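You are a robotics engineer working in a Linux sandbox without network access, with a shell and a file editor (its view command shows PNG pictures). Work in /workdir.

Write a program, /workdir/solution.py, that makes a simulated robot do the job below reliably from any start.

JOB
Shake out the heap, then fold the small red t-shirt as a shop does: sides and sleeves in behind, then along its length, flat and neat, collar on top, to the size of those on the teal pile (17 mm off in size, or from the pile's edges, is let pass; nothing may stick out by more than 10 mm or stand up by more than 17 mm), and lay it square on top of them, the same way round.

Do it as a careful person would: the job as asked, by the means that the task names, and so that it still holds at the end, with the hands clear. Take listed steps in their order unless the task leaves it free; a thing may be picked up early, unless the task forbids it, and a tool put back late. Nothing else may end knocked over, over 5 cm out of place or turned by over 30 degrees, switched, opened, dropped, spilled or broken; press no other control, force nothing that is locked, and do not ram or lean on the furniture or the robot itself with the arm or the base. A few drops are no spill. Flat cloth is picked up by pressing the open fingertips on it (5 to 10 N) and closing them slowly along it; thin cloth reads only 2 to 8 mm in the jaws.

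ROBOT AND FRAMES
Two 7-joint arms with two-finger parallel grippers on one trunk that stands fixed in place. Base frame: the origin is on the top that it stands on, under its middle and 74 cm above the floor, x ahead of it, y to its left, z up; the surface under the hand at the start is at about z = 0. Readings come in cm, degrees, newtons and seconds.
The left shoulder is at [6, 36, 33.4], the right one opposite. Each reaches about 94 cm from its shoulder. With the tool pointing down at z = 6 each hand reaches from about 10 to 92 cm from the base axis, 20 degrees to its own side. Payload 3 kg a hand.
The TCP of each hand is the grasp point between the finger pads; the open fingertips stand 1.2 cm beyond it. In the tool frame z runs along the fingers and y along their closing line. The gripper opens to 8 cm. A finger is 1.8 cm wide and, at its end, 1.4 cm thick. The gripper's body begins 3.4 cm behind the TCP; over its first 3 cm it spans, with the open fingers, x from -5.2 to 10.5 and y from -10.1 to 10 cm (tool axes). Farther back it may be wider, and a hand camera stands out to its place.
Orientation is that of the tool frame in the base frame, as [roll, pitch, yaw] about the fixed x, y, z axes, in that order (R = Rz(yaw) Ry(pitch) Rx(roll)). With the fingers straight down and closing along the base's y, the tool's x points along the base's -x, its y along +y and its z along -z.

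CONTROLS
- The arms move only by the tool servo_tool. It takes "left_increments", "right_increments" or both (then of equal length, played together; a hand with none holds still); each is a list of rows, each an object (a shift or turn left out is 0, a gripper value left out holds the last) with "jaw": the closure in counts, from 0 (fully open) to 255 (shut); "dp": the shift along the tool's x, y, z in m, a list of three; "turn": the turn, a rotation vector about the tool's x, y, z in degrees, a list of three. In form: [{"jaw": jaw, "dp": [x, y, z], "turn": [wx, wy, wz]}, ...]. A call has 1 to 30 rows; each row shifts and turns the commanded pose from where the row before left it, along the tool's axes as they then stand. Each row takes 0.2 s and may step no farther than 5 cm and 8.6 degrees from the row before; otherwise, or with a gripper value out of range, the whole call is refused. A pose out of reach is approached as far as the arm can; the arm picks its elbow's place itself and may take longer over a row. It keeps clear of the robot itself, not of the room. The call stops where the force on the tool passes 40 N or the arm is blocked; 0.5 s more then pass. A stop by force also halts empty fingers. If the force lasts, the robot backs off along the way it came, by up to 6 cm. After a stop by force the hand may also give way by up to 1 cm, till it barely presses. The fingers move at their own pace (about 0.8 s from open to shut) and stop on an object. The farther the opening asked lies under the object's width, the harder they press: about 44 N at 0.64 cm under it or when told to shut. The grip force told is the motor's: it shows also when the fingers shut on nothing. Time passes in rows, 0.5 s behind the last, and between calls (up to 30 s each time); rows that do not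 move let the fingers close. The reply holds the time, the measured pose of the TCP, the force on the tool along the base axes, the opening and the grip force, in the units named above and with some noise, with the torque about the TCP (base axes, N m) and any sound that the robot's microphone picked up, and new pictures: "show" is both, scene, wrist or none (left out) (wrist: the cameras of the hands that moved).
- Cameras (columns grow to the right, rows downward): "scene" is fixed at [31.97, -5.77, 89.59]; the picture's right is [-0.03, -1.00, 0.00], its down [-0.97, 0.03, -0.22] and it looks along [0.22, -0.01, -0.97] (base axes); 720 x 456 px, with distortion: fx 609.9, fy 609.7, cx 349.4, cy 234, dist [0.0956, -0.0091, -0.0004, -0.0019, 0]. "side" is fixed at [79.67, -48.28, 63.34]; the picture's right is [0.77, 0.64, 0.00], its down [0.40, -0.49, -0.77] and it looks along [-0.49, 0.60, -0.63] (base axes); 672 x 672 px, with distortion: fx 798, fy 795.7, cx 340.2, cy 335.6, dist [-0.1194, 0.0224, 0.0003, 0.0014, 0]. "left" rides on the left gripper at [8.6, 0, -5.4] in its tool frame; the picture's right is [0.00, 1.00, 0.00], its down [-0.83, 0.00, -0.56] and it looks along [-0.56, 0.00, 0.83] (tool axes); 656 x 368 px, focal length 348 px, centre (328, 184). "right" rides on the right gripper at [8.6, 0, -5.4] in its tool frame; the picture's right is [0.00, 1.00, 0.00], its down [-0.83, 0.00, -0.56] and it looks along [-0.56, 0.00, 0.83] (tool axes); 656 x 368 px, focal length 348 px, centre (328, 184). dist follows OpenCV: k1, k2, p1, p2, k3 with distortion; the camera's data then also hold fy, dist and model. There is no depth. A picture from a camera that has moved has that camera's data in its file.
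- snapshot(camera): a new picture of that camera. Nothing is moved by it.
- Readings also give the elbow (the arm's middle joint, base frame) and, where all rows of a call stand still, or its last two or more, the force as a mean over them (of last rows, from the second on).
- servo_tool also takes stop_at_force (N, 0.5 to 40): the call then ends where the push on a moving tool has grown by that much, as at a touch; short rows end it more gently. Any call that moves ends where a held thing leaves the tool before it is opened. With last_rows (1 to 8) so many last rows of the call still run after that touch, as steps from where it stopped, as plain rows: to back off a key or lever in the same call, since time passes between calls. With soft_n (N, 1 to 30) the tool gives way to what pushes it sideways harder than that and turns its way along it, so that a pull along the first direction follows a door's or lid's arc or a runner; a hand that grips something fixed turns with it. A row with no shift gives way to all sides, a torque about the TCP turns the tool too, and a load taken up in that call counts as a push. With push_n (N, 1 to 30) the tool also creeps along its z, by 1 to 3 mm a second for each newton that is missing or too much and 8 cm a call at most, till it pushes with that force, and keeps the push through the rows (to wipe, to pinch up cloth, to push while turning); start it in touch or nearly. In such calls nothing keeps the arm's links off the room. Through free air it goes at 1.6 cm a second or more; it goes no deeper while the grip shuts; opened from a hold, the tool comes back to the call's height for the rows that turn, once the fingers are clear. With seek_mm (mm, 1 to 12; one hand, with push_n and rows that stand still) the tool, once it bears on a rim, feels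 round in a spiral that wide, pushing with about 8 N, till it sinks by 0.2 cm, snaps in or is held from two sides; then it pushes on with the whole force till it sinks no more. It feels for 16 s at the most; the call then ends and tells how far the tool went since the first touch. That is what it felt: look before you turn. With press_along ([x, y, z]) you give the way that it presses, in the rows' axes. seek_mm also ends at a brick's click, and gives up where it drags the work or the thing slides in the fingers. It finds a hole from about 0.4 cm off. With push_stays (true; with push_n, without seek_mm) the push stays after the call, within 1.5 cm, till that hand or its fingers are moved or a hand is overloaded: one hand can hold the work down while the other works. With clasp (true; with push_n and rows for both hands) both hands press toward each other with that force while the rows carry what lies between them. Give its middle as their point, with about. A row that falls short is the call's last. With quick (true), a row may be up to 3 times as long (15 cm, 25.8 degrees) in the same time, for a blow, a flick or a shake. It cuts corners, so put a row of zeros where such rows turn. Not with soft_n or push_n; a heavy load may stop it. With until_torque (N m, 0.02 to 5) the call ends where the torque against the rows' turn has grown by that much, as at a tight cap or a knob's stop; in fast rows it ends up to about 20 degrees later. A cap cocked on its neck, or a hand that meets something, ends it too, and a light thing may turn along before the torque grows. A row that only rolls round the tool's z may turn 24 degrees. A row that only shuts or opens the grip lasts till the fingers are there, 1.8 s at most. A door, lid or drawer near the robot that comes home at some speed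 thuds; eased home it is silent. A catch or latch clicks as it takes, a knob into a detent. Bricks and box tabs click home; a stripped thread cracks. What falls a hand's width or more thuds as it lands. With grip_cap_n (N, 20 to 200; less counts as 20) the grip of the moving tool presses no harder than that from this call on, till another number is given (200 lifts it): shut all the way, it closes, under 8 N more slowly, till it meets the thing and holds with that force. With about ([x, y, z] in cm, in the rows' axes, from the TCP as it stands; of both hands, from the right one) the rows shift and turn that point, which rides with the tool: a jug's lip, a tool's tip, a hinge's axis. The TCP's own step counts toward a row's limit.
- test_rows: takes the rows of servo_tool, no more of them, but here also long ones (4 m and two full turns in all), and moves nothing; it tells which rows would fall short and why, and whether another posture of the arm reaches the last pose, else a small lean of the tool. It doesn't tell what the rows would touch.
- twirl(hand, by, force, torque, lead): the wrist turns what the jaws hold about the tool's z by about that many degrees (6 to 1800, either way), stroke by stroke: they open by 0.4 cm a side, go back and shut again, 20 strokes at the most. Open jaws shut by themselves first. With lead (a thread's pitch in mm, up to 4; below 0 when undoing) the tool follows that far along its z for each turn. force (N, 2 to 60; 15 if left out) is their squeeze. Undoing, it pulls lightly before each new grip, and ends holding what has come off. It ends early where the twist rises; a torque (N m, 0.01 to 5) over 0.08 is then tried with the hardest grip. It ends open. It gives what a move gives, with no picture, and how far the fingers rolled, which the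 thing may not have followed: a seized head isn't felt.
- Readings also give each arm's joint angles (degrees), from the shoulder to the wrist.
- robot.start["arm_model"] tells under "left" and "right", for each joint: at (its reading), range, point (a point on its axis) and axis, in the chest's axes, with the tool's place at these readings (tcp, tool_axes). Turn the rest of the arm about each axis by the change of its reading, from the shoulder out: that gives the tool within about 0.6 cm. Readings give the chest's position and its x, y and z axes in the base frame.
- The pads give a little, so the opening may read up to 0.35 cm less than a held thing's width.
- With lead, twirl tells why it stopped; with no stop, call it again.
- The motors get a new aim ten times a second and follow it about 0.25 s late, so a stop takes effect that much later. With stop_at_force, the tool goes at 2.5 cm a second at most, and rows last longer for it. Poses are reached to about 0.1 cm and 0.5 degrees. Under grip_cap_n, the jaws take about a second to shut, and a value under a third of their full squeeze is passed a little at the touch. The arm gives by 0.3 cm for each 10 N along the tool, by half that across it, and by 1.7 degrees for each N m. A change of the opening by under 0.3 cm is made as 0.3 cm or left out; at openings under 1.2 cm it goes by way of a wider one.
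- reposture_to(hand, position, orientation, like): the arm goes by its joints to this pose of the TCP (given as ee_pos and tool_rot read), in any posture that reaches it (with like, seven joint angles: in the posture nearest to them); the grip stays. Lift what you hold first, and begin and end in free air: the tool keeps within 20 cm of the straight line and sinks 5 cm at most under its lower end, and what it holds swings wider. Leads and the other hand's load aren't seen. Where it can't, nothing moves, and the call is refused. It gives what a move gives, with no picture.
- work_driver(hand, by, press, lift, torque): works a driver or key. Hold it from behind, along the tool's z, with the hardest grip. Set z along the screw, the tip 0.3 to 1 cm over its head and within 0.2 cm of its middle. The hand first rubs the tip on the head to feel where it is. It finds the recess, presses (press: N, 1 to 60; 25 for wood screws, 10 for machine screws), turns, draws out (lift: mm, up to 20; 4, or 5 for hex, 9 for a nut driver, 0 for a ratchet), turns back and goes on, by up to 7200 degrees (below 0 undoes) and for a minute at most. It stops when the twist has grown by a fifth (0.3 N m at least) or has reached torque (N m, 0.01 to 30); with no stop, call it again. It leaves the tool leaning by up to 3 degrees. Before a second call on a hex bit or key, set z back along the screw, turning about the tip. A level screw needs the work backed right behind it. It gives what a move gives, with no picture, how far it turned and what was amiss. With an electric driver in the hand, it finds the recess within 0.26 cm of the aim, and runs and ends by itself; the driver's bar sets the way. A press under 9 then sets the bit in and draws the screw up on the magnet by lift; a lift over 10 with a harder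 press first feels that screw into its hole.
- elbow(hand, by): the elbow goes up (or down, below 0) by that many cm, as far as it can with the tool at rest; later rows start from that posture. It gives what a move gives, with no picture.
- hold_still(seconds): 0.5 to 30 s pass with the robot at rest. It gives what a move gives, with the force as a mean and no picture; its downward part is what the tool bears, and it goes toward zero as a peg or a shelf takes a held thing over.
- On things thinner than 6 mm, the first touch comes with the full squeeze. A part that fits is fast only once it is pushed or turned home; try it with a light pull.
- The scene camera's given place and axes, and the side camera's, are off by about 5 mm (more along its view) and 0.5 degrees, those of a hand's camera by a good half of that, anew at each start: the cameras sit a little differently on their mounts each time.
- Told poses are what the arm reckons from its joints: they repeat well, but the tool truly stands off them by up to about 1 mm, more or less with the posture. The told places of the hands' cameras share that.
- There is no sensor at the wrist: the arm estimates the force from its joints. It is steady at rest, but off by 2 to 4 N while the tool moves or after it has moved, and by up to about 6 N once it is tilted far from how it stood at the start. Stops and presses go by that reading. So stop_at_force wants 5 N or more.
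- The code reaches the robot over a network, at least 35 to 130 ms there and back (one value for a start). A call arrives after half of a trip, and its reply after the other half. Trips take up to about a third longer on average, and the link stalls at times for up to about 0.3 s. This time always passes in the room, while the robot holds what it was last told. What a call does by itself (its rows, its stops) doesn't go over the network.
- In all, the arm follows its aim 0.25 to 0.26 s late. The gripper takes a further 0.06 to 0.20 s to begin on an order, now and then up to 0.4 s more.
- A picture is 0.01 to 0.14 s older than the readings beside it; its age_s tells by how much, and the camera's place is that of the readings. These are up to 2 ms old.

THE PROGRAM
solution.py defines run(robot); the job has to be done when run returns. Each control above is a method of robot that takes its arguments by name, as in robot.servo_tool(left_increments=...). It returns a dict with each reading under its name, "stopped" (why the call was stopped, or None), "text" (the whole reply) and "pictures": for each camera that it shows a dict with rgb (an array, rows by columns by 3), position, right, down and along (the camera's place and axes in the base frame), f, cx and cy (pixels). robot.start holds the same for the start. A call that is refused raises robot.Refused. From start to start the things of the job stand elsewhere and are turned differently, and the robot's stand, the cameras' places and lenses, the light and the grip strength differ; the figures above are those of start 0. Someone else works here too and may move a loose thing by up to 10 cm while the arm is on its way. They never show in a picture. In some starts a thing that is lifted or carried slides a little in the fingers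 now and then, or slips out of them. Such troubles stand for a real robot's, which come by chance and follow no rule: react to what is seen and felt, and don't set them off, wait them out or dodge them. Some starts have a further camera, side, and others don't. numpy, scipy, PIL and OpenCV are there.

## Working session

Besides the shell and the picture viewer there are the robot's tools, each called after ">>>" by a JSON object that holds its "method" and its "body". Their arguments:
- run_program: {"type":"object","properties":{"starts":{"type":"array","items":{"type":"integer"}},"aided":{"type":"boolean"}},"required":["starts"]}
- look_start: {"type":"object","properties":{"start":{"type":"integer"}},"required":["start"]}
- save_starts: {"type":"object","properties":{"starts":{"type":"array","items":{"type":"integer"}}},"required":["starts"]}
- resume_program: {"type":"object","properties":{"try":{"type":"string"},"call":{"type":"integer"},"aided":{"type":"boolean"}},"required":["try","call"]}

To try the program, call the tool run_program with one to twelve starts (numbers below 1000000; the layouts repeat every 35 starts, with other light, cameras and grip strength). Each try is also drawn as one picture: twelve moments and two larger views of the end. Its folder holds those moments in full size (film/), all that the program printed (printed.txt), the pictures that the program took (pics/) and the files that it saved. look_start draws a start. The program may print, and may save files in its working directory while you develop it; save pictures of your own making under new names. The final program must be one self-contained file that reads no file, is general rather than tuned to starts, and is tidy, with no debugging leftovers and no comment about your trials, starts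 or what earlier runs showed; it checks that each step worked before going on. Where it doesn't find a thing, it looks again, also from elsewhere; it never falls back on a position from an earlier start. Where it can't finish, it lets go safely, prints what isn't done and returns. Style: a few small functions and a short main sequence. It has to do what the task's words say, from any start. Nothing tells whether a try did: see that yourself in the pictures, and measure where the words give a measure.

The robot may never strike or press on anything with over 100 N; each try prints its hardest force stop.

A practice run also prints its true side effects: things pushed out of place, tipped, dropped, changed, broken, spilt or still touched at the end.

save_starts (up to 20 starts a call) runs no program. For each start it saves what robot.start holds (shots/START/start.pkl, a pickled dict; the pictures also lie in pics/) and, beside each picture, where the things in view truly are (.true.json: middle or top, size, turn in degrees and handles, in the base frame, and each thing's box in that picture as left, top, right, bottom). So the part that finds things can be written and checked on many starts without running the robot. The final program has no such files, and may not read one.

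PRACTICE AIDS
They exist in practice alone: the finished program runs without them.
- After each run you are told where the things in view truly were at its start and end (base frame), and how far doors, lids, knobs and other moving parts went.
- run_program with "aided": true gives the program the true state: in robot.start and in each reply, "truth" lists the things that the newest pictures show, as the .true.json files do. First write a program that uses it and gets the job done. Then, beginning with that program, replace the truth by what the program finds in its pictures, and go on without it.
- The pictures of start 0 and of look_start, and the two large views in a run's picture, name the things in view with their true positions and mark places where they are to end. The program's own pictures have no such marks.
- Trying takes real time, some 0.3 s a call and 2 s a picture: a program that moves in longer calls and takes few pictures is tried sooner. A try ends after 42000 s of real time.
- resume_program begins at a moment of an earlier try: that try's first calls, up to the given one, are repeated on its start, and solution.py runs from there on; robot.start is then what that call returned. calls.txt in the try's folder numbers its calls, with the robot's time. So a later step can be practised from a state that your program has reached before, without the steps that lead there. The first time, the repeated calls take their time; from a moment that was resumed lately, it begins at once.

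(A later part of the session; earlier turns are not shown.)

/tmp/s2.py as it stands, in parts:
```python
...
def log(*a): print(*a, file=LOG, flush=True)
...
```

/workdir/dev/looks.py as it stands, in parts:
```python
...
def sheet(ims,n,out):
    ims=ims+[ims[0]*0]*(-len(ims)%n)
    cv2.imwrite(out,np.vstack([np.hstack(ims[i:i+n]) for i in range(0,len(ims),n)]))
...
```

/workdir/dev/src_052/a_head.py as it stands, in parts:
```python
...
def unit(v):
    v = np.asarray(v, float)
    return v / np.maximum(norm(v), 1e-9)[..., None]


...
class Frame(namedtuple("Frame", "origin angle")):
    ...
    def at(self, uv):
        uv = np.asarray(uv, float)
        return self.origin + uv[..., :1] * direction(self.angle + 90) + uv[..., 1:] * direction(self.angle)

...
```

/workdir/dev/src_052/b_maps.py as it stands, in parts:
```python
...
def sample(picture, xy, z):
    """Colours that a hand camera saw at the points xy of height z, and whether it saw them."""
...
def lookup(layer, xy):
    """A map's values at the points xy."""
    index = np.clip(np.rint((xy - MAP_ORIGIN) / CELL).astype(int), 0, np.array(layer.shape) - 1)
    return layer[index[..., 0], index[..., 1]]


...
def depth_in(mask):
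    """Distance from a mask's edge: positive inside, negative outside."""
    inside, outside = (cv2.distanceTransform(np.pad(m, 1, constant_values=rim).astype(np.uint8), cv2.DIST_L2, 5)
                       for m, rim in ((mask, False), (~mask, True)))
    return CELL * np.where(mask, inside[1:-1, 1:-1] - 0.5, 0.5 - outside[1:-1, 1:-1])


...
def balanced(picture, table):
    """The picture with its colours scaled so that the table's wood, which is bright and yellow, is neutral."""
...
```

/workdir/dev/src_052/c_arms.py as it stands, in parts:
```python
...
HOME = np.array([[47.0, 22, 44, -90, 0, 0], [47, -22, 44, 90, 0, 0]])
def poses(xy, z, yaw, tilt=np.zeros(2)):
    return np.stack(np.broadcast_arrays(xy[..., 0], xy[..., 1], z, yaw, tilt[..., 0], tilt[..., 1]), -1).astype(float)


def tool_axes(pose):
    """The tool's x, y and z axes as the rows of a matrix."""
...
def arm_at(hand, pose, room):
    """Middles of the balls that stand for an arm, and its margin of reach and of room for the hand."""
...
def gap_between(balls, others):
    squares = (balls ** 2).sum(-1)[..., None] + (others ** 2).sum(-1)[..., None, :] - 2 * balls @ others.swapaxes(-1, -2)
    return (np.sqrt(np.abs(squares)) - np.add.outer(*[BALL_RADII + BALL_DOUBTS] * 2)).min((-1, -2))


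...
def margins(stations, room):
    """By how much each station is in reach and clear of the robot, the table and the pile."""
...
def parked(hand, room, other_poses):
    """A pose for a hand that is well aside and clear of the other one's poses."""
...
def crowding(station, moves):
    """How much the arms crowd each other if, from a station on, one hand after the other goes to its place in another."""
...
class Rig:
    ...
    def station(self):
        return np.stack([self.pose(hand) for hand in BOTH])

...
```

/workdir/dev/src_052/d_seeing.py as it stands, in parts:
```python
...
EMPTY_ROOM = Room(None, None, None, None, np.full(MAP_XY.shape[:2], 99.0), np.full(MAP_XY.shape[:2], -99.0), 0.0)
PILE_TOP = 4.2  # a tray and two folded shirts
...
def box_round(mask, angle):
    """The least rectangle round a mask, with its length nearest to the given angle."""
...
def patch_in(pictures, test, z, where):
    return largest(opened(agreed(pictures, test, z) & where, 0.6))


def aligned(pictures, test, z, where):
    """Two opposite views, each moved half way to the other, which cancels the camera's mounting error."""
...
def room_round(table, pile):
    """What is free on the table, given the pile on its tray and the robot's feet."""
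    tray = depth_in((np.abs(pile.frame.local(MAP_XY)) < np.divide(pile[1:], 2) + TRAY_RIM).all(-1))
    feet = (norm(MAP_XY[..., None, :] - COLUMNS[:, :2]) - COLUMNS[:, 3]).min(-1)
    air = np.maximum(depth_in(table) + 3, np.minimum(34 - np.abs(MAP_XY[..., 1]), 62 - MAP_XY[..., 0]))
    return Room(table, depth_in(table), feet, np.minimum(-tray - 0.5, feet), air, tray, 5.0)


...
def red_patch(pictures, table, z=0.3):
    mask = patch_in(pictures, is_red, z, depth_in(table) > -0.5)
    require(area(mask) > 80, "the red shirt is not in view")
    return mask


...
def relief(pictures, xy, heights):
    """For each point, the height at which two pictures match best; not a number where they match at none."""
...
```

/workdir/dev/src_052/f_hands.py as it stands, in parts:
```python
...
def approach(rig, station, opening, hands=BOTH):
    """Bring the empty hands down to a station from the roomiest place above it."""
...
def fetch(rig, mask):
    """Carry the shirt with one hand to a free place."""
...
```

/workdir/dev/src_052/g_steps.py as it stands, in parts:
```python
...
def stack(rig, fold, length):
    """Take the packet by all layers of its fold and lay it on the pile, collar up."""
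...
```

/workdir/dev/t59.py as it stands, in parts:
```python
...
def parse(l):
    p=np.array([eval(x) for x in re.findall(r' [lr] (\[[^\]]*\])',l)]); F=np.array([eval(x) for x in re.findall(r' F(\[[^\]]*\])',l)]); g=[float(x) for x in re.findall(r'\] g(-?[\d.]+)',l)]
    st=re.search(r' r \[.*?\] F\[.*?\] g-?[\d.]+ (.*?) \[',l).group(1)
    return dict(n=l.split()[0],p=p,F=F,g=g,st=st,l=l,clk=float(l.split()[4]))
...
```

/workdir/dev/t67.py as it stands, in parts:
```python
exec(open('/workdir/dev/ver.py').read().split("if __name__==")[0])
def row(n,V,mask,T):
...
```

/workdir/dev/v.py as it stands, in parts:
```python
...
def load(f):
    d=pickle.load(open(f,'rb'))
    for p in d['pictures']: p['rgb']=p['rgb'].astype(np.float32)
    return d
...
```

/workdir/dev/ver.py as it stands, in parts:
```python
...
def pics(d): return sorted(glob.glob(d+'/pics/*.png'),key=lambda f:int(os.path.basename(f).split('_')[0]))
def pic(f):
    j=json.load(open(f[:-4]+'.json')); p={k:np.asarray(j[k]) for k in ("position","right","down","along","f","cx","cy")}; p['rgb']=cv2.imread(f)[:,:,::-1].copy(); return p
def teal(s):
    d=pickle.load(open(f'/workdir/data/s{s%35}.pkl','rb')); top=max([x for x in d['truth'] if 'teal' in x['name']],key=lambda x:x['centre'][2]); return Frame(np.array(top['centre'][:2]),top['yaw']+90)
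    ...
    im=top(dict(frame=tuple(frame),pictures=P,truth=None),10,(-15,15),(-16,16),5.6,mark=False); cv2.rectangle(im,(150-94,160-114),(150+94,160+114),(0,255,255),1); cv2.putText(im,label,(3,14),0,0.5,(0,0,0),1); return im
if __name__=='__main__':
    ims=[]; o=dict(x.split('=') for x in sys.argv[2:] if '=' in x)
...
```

View /workdir/viz/b.jpg

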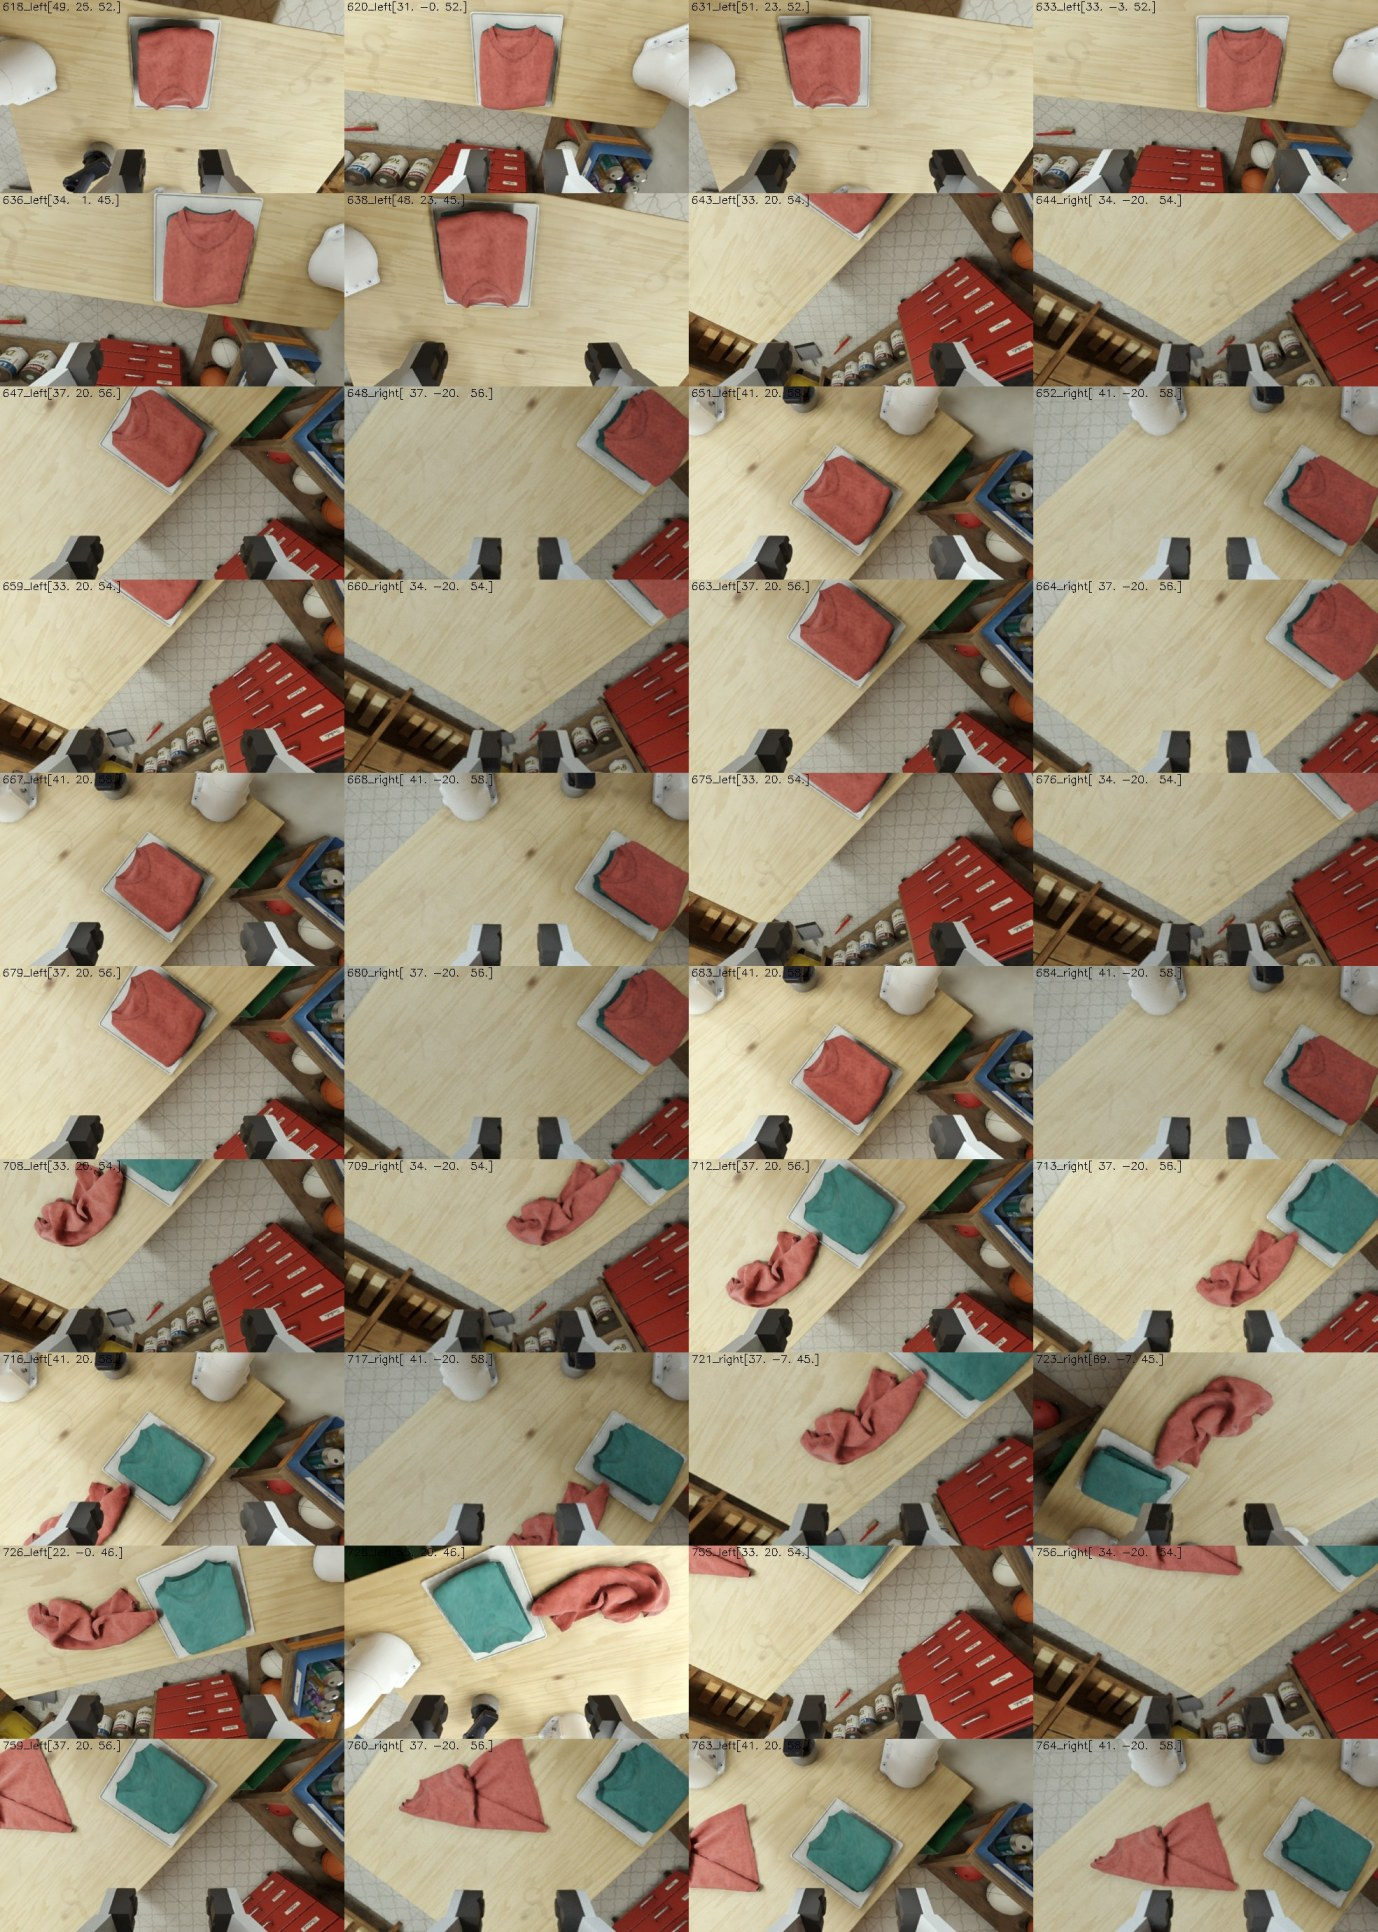

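View /workdir/viz/a.jpg

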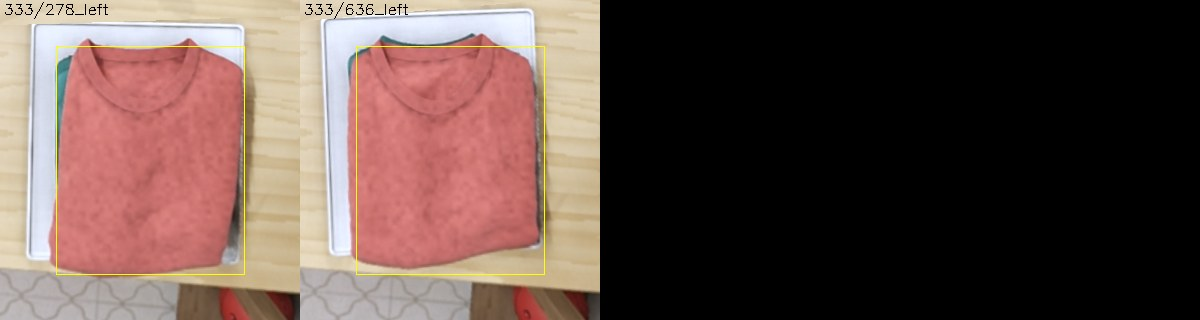

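```bash
cd /workdir && cat > dev/t69.py <<'E'
exec(open('/workdir/dev/ver.py').read().split("if __name__==")[0])
ims=[]
for run,s,n in (('052',333,(636,638)),('052',333,(278,280)),('052',377,None),('051',346,None)):
    d=f'/workdir/runs/{run}_start{s}'; T=np.load(f'data/table{s%35}.npy'); F=[d+'/pics/%d_left.png'%k for k in n] if n else pics(d)[-2:]
    P=aligned([balanced(pic(f),T) for f in F],is_red,5.4,T); mask=red_patch(P,T,5.4); frame=teal(s)
    xy = frame.at(np.stack(np.meshgrid(np.arange(12,-12,-0.08),np.arange(14,-14,-0.08)), -1)); first,second=P
    aside = unit(np.cross(first["position"] - second["position"], (0, 0, 1)))
    R=[relief([first, dict(second, position=second["position"] + shift * aside)], xy, PILE_TOP + np.arange(0, 6, 0.1)) for shift in np.linspace(-0.48, 0.48, 9)]
    h=np.where(lookup(depth_in(mask), xy) > 1, min(R, key=lambda f: np.isnan(f).sum()), np.nan); print(s,[round(float((~np.isnan(r)).mean()),2) for r in R],np.nanmedian(h),[round(cv2.erode(np.nan_to_num(h), np.ones((k,k))).max(),1) for k in (11,15,19)])
    im=cv2.applyColorMap(np.nan_to_num((h-4)*42).astype(np.uint8),cv2.COLORMAP_TURBO); im[np.isnan(h)]=0
    ims+=[np.clip(sample(p,xy,6.2)[0]*(215,200,170),0,255).astype(np.uint8)[:,:,::-1] for p in P]+[im]
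sheet(ims,6)
E
python dev/t69.py
cat > dev/t70.py <<'E'
exec(open('/workdir/dev/ver.py').read().split("if __name__==")[0])
import re
def gaps_of(station,moves):
    out=[]
    for hand, goal in moves:
        path = np.linspace(station, np.where(np.arange(2)[:, None] == hand, goal, station), 11)[1:]
        out.append(gap_between(*(arm_at(side, path[:, side], EMPTY_ROOM)[0] for side in BOTH))); station = path[-1]
    return np.array(out)
if __name__=='__main__':
  G=[]
  for f in sorted(glob.glob('runs/03[4-9]*/log.txt')+glob.glob('runs/04*/log.txt')):
    p=None
    for l in open(f):
        if not l.startswith('#'): continue
        q=np.array([eval(x) for x in re.findall(r' [lr] (\[[^\]]*\])',l)])
        if p is not None and ' repos ' in l:
            h=np.abs(q-p).sum(1).argmax(); g=gaps_of(p,[(h,q)])[0]; bad=' None [' not in l; sv=abs(p[1-h,4]+45)<1 and abs(p[1-h,2]-47)<1; G.append((g[:-1].min(),g[-1],bad,sv))
            if bad: print(f[5:18],l.split()[0],h,p[h].round(),g.round())
  G=np.array(G)
  for sv in (0,1):
    for a,b in ((-99,-4),(-4,-2),(-2,0),(0,2),(2,4),(4,7),(7,999)):
        m=(G[:,:2].min(1)>=a)&(G[:,:2].min(1)<b)&(G[:,3]==sv); print('survey' if sv else 'other',a,b,m.sum(),int(G[m,2].sum()))
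  d='/workdir/runs/052_start333/pics/'; T=np.load('data/table18.npy')
  class R: pass
  rig=R(); S=poses(np.array([[42, 20], [42, -20]]), 47, 0, np.array([-45, 0]))
  def jump(goal):
    aside = np.array([parked(hand, rig.room, goal[None, 1 - hand]) for hand in BOTH])
    plans = [plan for hand in BOTH for plan in ([(hand, goal), (1 - hand, goal)], [(1 - hand, aside), (hand, goal), (1 - hand, goal)],[(hand, HOME), (1 - hand, aside), (hand, goal), (1 - hand, goal)])]
    print('goal',goal.round().tolist(),margins(goal[None],rig.room))
    for plan in sorted(plans, key=lambda plan: 2 * len(plan) + crowding(S, plan))[:3]: print([h for h,_ in plan],round(crowding(S,plan),1),gaps_of(S,plan).min(1))
  rig.jump=jump; rig.go=lambda *a,**k:print('go',np.round(a[0]).tolist(),margins(np.reshape(a[0],(-1,2,6)),rig.room)) if np.ndim(a[0])==3 else None; let_go=lambda *a:None
  def pinch(rig,station,opening,toward,clear,hands):
    start=station.copy(); start[hands,:3]-=clear*tool_axes(start)[hands,2]; print('hands',hands); approach(rig,start,opening,hands); return True
  for n in (643,659,675):
    P=[balanced(pic(glob.glob(d+'%d_*.png'%(n+k))[0]),T) for k in (0,1,4,5,8,9)]; t,r=(patch_in(P,test,3.5,T) for test in (is_teal,is_red)); rig.room=room_round(T,box_round(t|r,0)); fetch(rig,r)
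E
python dev/t70.py
```

```text
333 [0.13, 0.2, 0.49, 0.63, 0.59, 0.38, 0.11, 0.08, 0.08] 6.9 [np.float64(8.8), np.float64(7.4), np.float64(7.3)]
333 [0.15, 0.23, 0.48, 0.65, 0.58, 0.38, 0.13, 0.12, 0.1] 6.9 [np.float64(7.8), np.float64(7.8), np.float64(7.8)]
377 [0.38, 0.45, 0.44, 0.17, 0.1, 0.09, 0.09, 0.09, 0.09] 6.800000000000001 [np.float64(7.7), np.float64(7.7), np.float64(7.4)]
346 [0.09, 0.29, 0.42, 0.38, 0.16, 0.1, 0.09, 0.09, 0.08] 6.6000000000000005 [np.float64(7.6), np.float64(7.5), np.float64(7.4)]Traceback (most recent call last):
  File "/workdir/dev/t70.py", line 22, in <module>
    m=(G[:,:2].min(1)>=a)&(G[:,:2].min(1)<b)&(G[:,3]==sv); print('survey' if sv else 'other',a,b,m.sum(),int(G[m,2].sum()))
       ~^^^^^^
IndexError: too many indices for array: array is 1-dimensional, but 2 were indexed
```

View /workdir/viz/a.jpg

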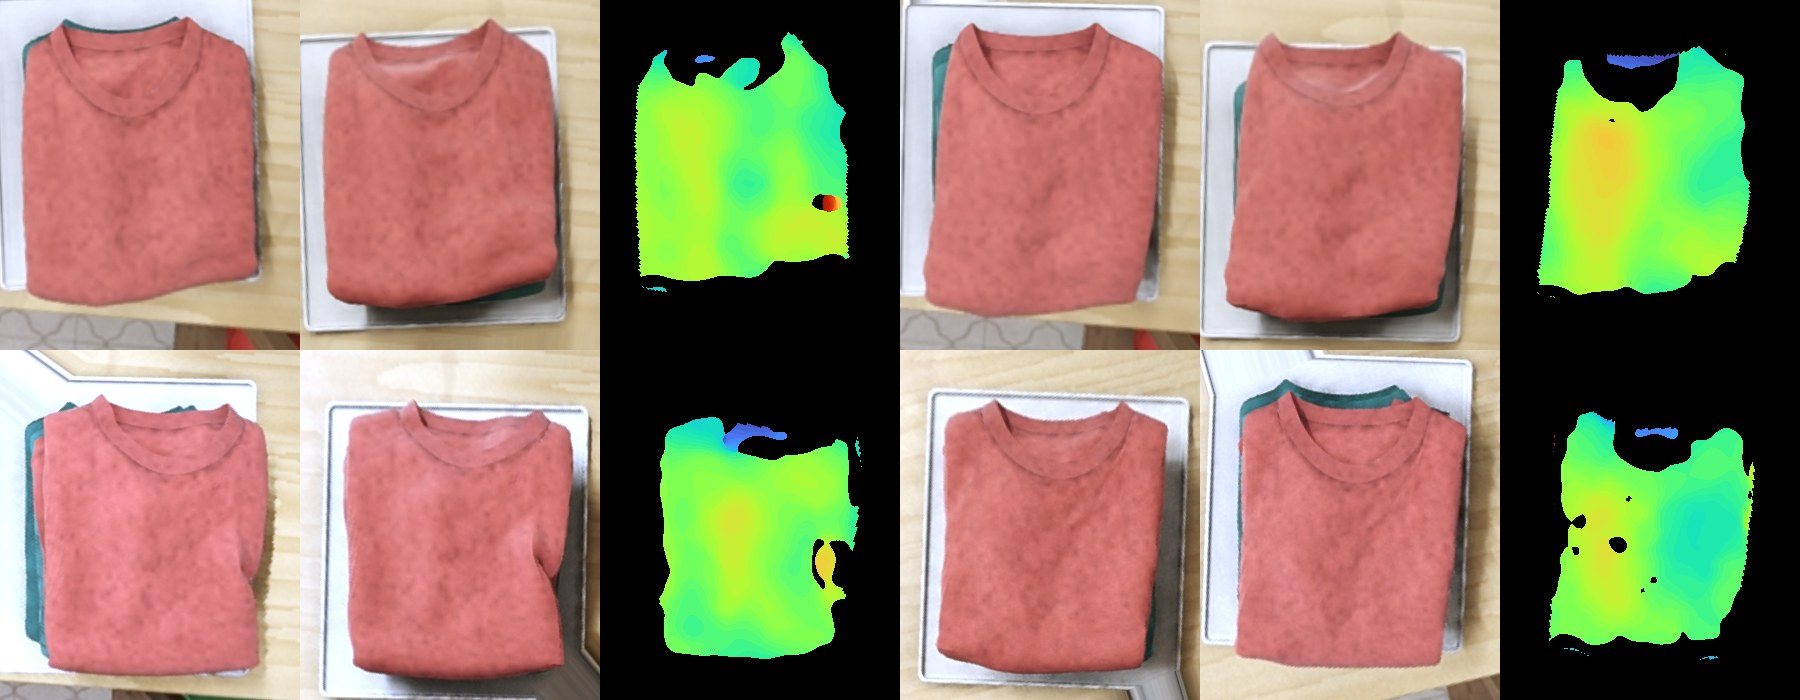

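```bash
cd /workdir && sed -i 's/^  G=np.array(G)/        p=q\n  G=np.array(G)/' dev/t70.py && python dev/t70.py
```

```text
035_start212/ #36 1 [ 63. -22.   2. 188.  26.   4.] [-0. -0. -0. -0. -0. -0. -0. -0. -0. -0.]
036_start255/ #480 0 [ 42.  20.  47.   0. -45.   0.] [16. 13. 11. 10.  9.  8.  5.  3.  1.  0.]
038_start298/ #273 0 [ 42.  20.  47.   0. -45.  -0.] [17. 15. 13. 12. 11.  9.  6.  3.  1.  0.]
038_start299/ #108 0 [ 42.  20.  47.   0. -45.   0.] [16. 12. 10.  7.  6.  5.  2.  1. -1. -2.]
038_start299/ #109 0 [ 33. -12.  35. -20.  -7.  13.] [-2. -2. -2. -2. -2. -2. -2. -2. -2. -2.]
other -99 -4 5 0
other -4 -2 3 0
other -2 0 22 1
other 0 2 85 0
other 2 4 231 0
other 4 7 372 0
other 7 999 3321 0
survey -99 -4 0 0
survey -4 -2 0 0
survey -2 0 3 2
survey 0 2 8 2
survey 2 4 10 0
survey 4 7 36 0
survey 7 999 500 0
hands (1,)
goal [[44.0, 22.0, 27.0, -45.0, -29.0, -15.0], [27.0, 18.0, 24.0, 129.0, 0.0, 0.0]] [3.3]
[1, 0] 0.7 [4.  3.3]
[1, 0, 1] 0.7 [23.  38.1  3.3]
[0, 1] 3.8 [19.3  2.1]
go [[[44.0, 22.0, 32.0, -45.0, 0.0, 0.0], [42.0, 7.0, 42.0, 129.0, 0.0, 0.0]], [[44.0, 22.0, 32.0, -45.0, 0.0, 0.0], [53.0, -8.0, 42.0, 129.0, 0.0, 0.0]], [[44.0, 22.0, 32.0, -45.0, 0.0, 0.0], [61.0, -17.0, 4.0, 129.0, 0.0, 0.0]]] [3. 3. 3.]
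hands (1,)
goal [[44.0, 22.0, 27.0, -45.0, -29.0, -15.0], [27.0, 17.0, 24.0, 129.0, 0.0, 0.0]] [3.5]
[1, 0] 0.5 [4.2 3.5]
[1, 0, 1] 0.5 [23.  38.1  3.5]
[0, 1] 3.2 [19.3  2.3]
go [[[44.0, 22.0, 32.0, -45.0, 0.0, 0.0], [42.0, 7.0, 42.0, 129.0, 0.0, 0.0]], [[44.0, 22.0, 32.0, -45.0, 0.0, 0.0], [53.0, -8.0, 42.0, 129.0, 0.0, 0.0]], [[44.0, 22.0, 32.0, -45.0, 0.0, 0.0], [61.0, -17.0, 4.0, 129.0, 0.0, 0.0]]] [3. 3. 3.]
hands (1,)
goal [[44.0, 22.0, 27.0, -45.0, -29.0, -15.0], [27.0, 17.0, 24.0, 129.0, 0.0, 0.0]] [3.5]
[1, 0] 0.5 [4.2 3.5]
[1, 0, 1] 0.5 [23.  38.1  3.5]
[0, 1] 3.2 [19.3  2.3]
go [[[44.0, 22.0, 32.0, -45.0, 0.0, 0.0], [42.0, 7.0, 42.0, 129.0, 0.0, 0.0]], [[44.0, 22.0, 32.0, -45.0, 0.0, 0.0], [53.0, -8.0, 42.0, 129.0, 0.0, 0.0]], [[44.0, 22.0, 32.0, -45.0, 0.0, 0.0], [61.0, -17.0, 4.0, 129.0, 0.0, 0.0]]] [3. 3. 3.]
```

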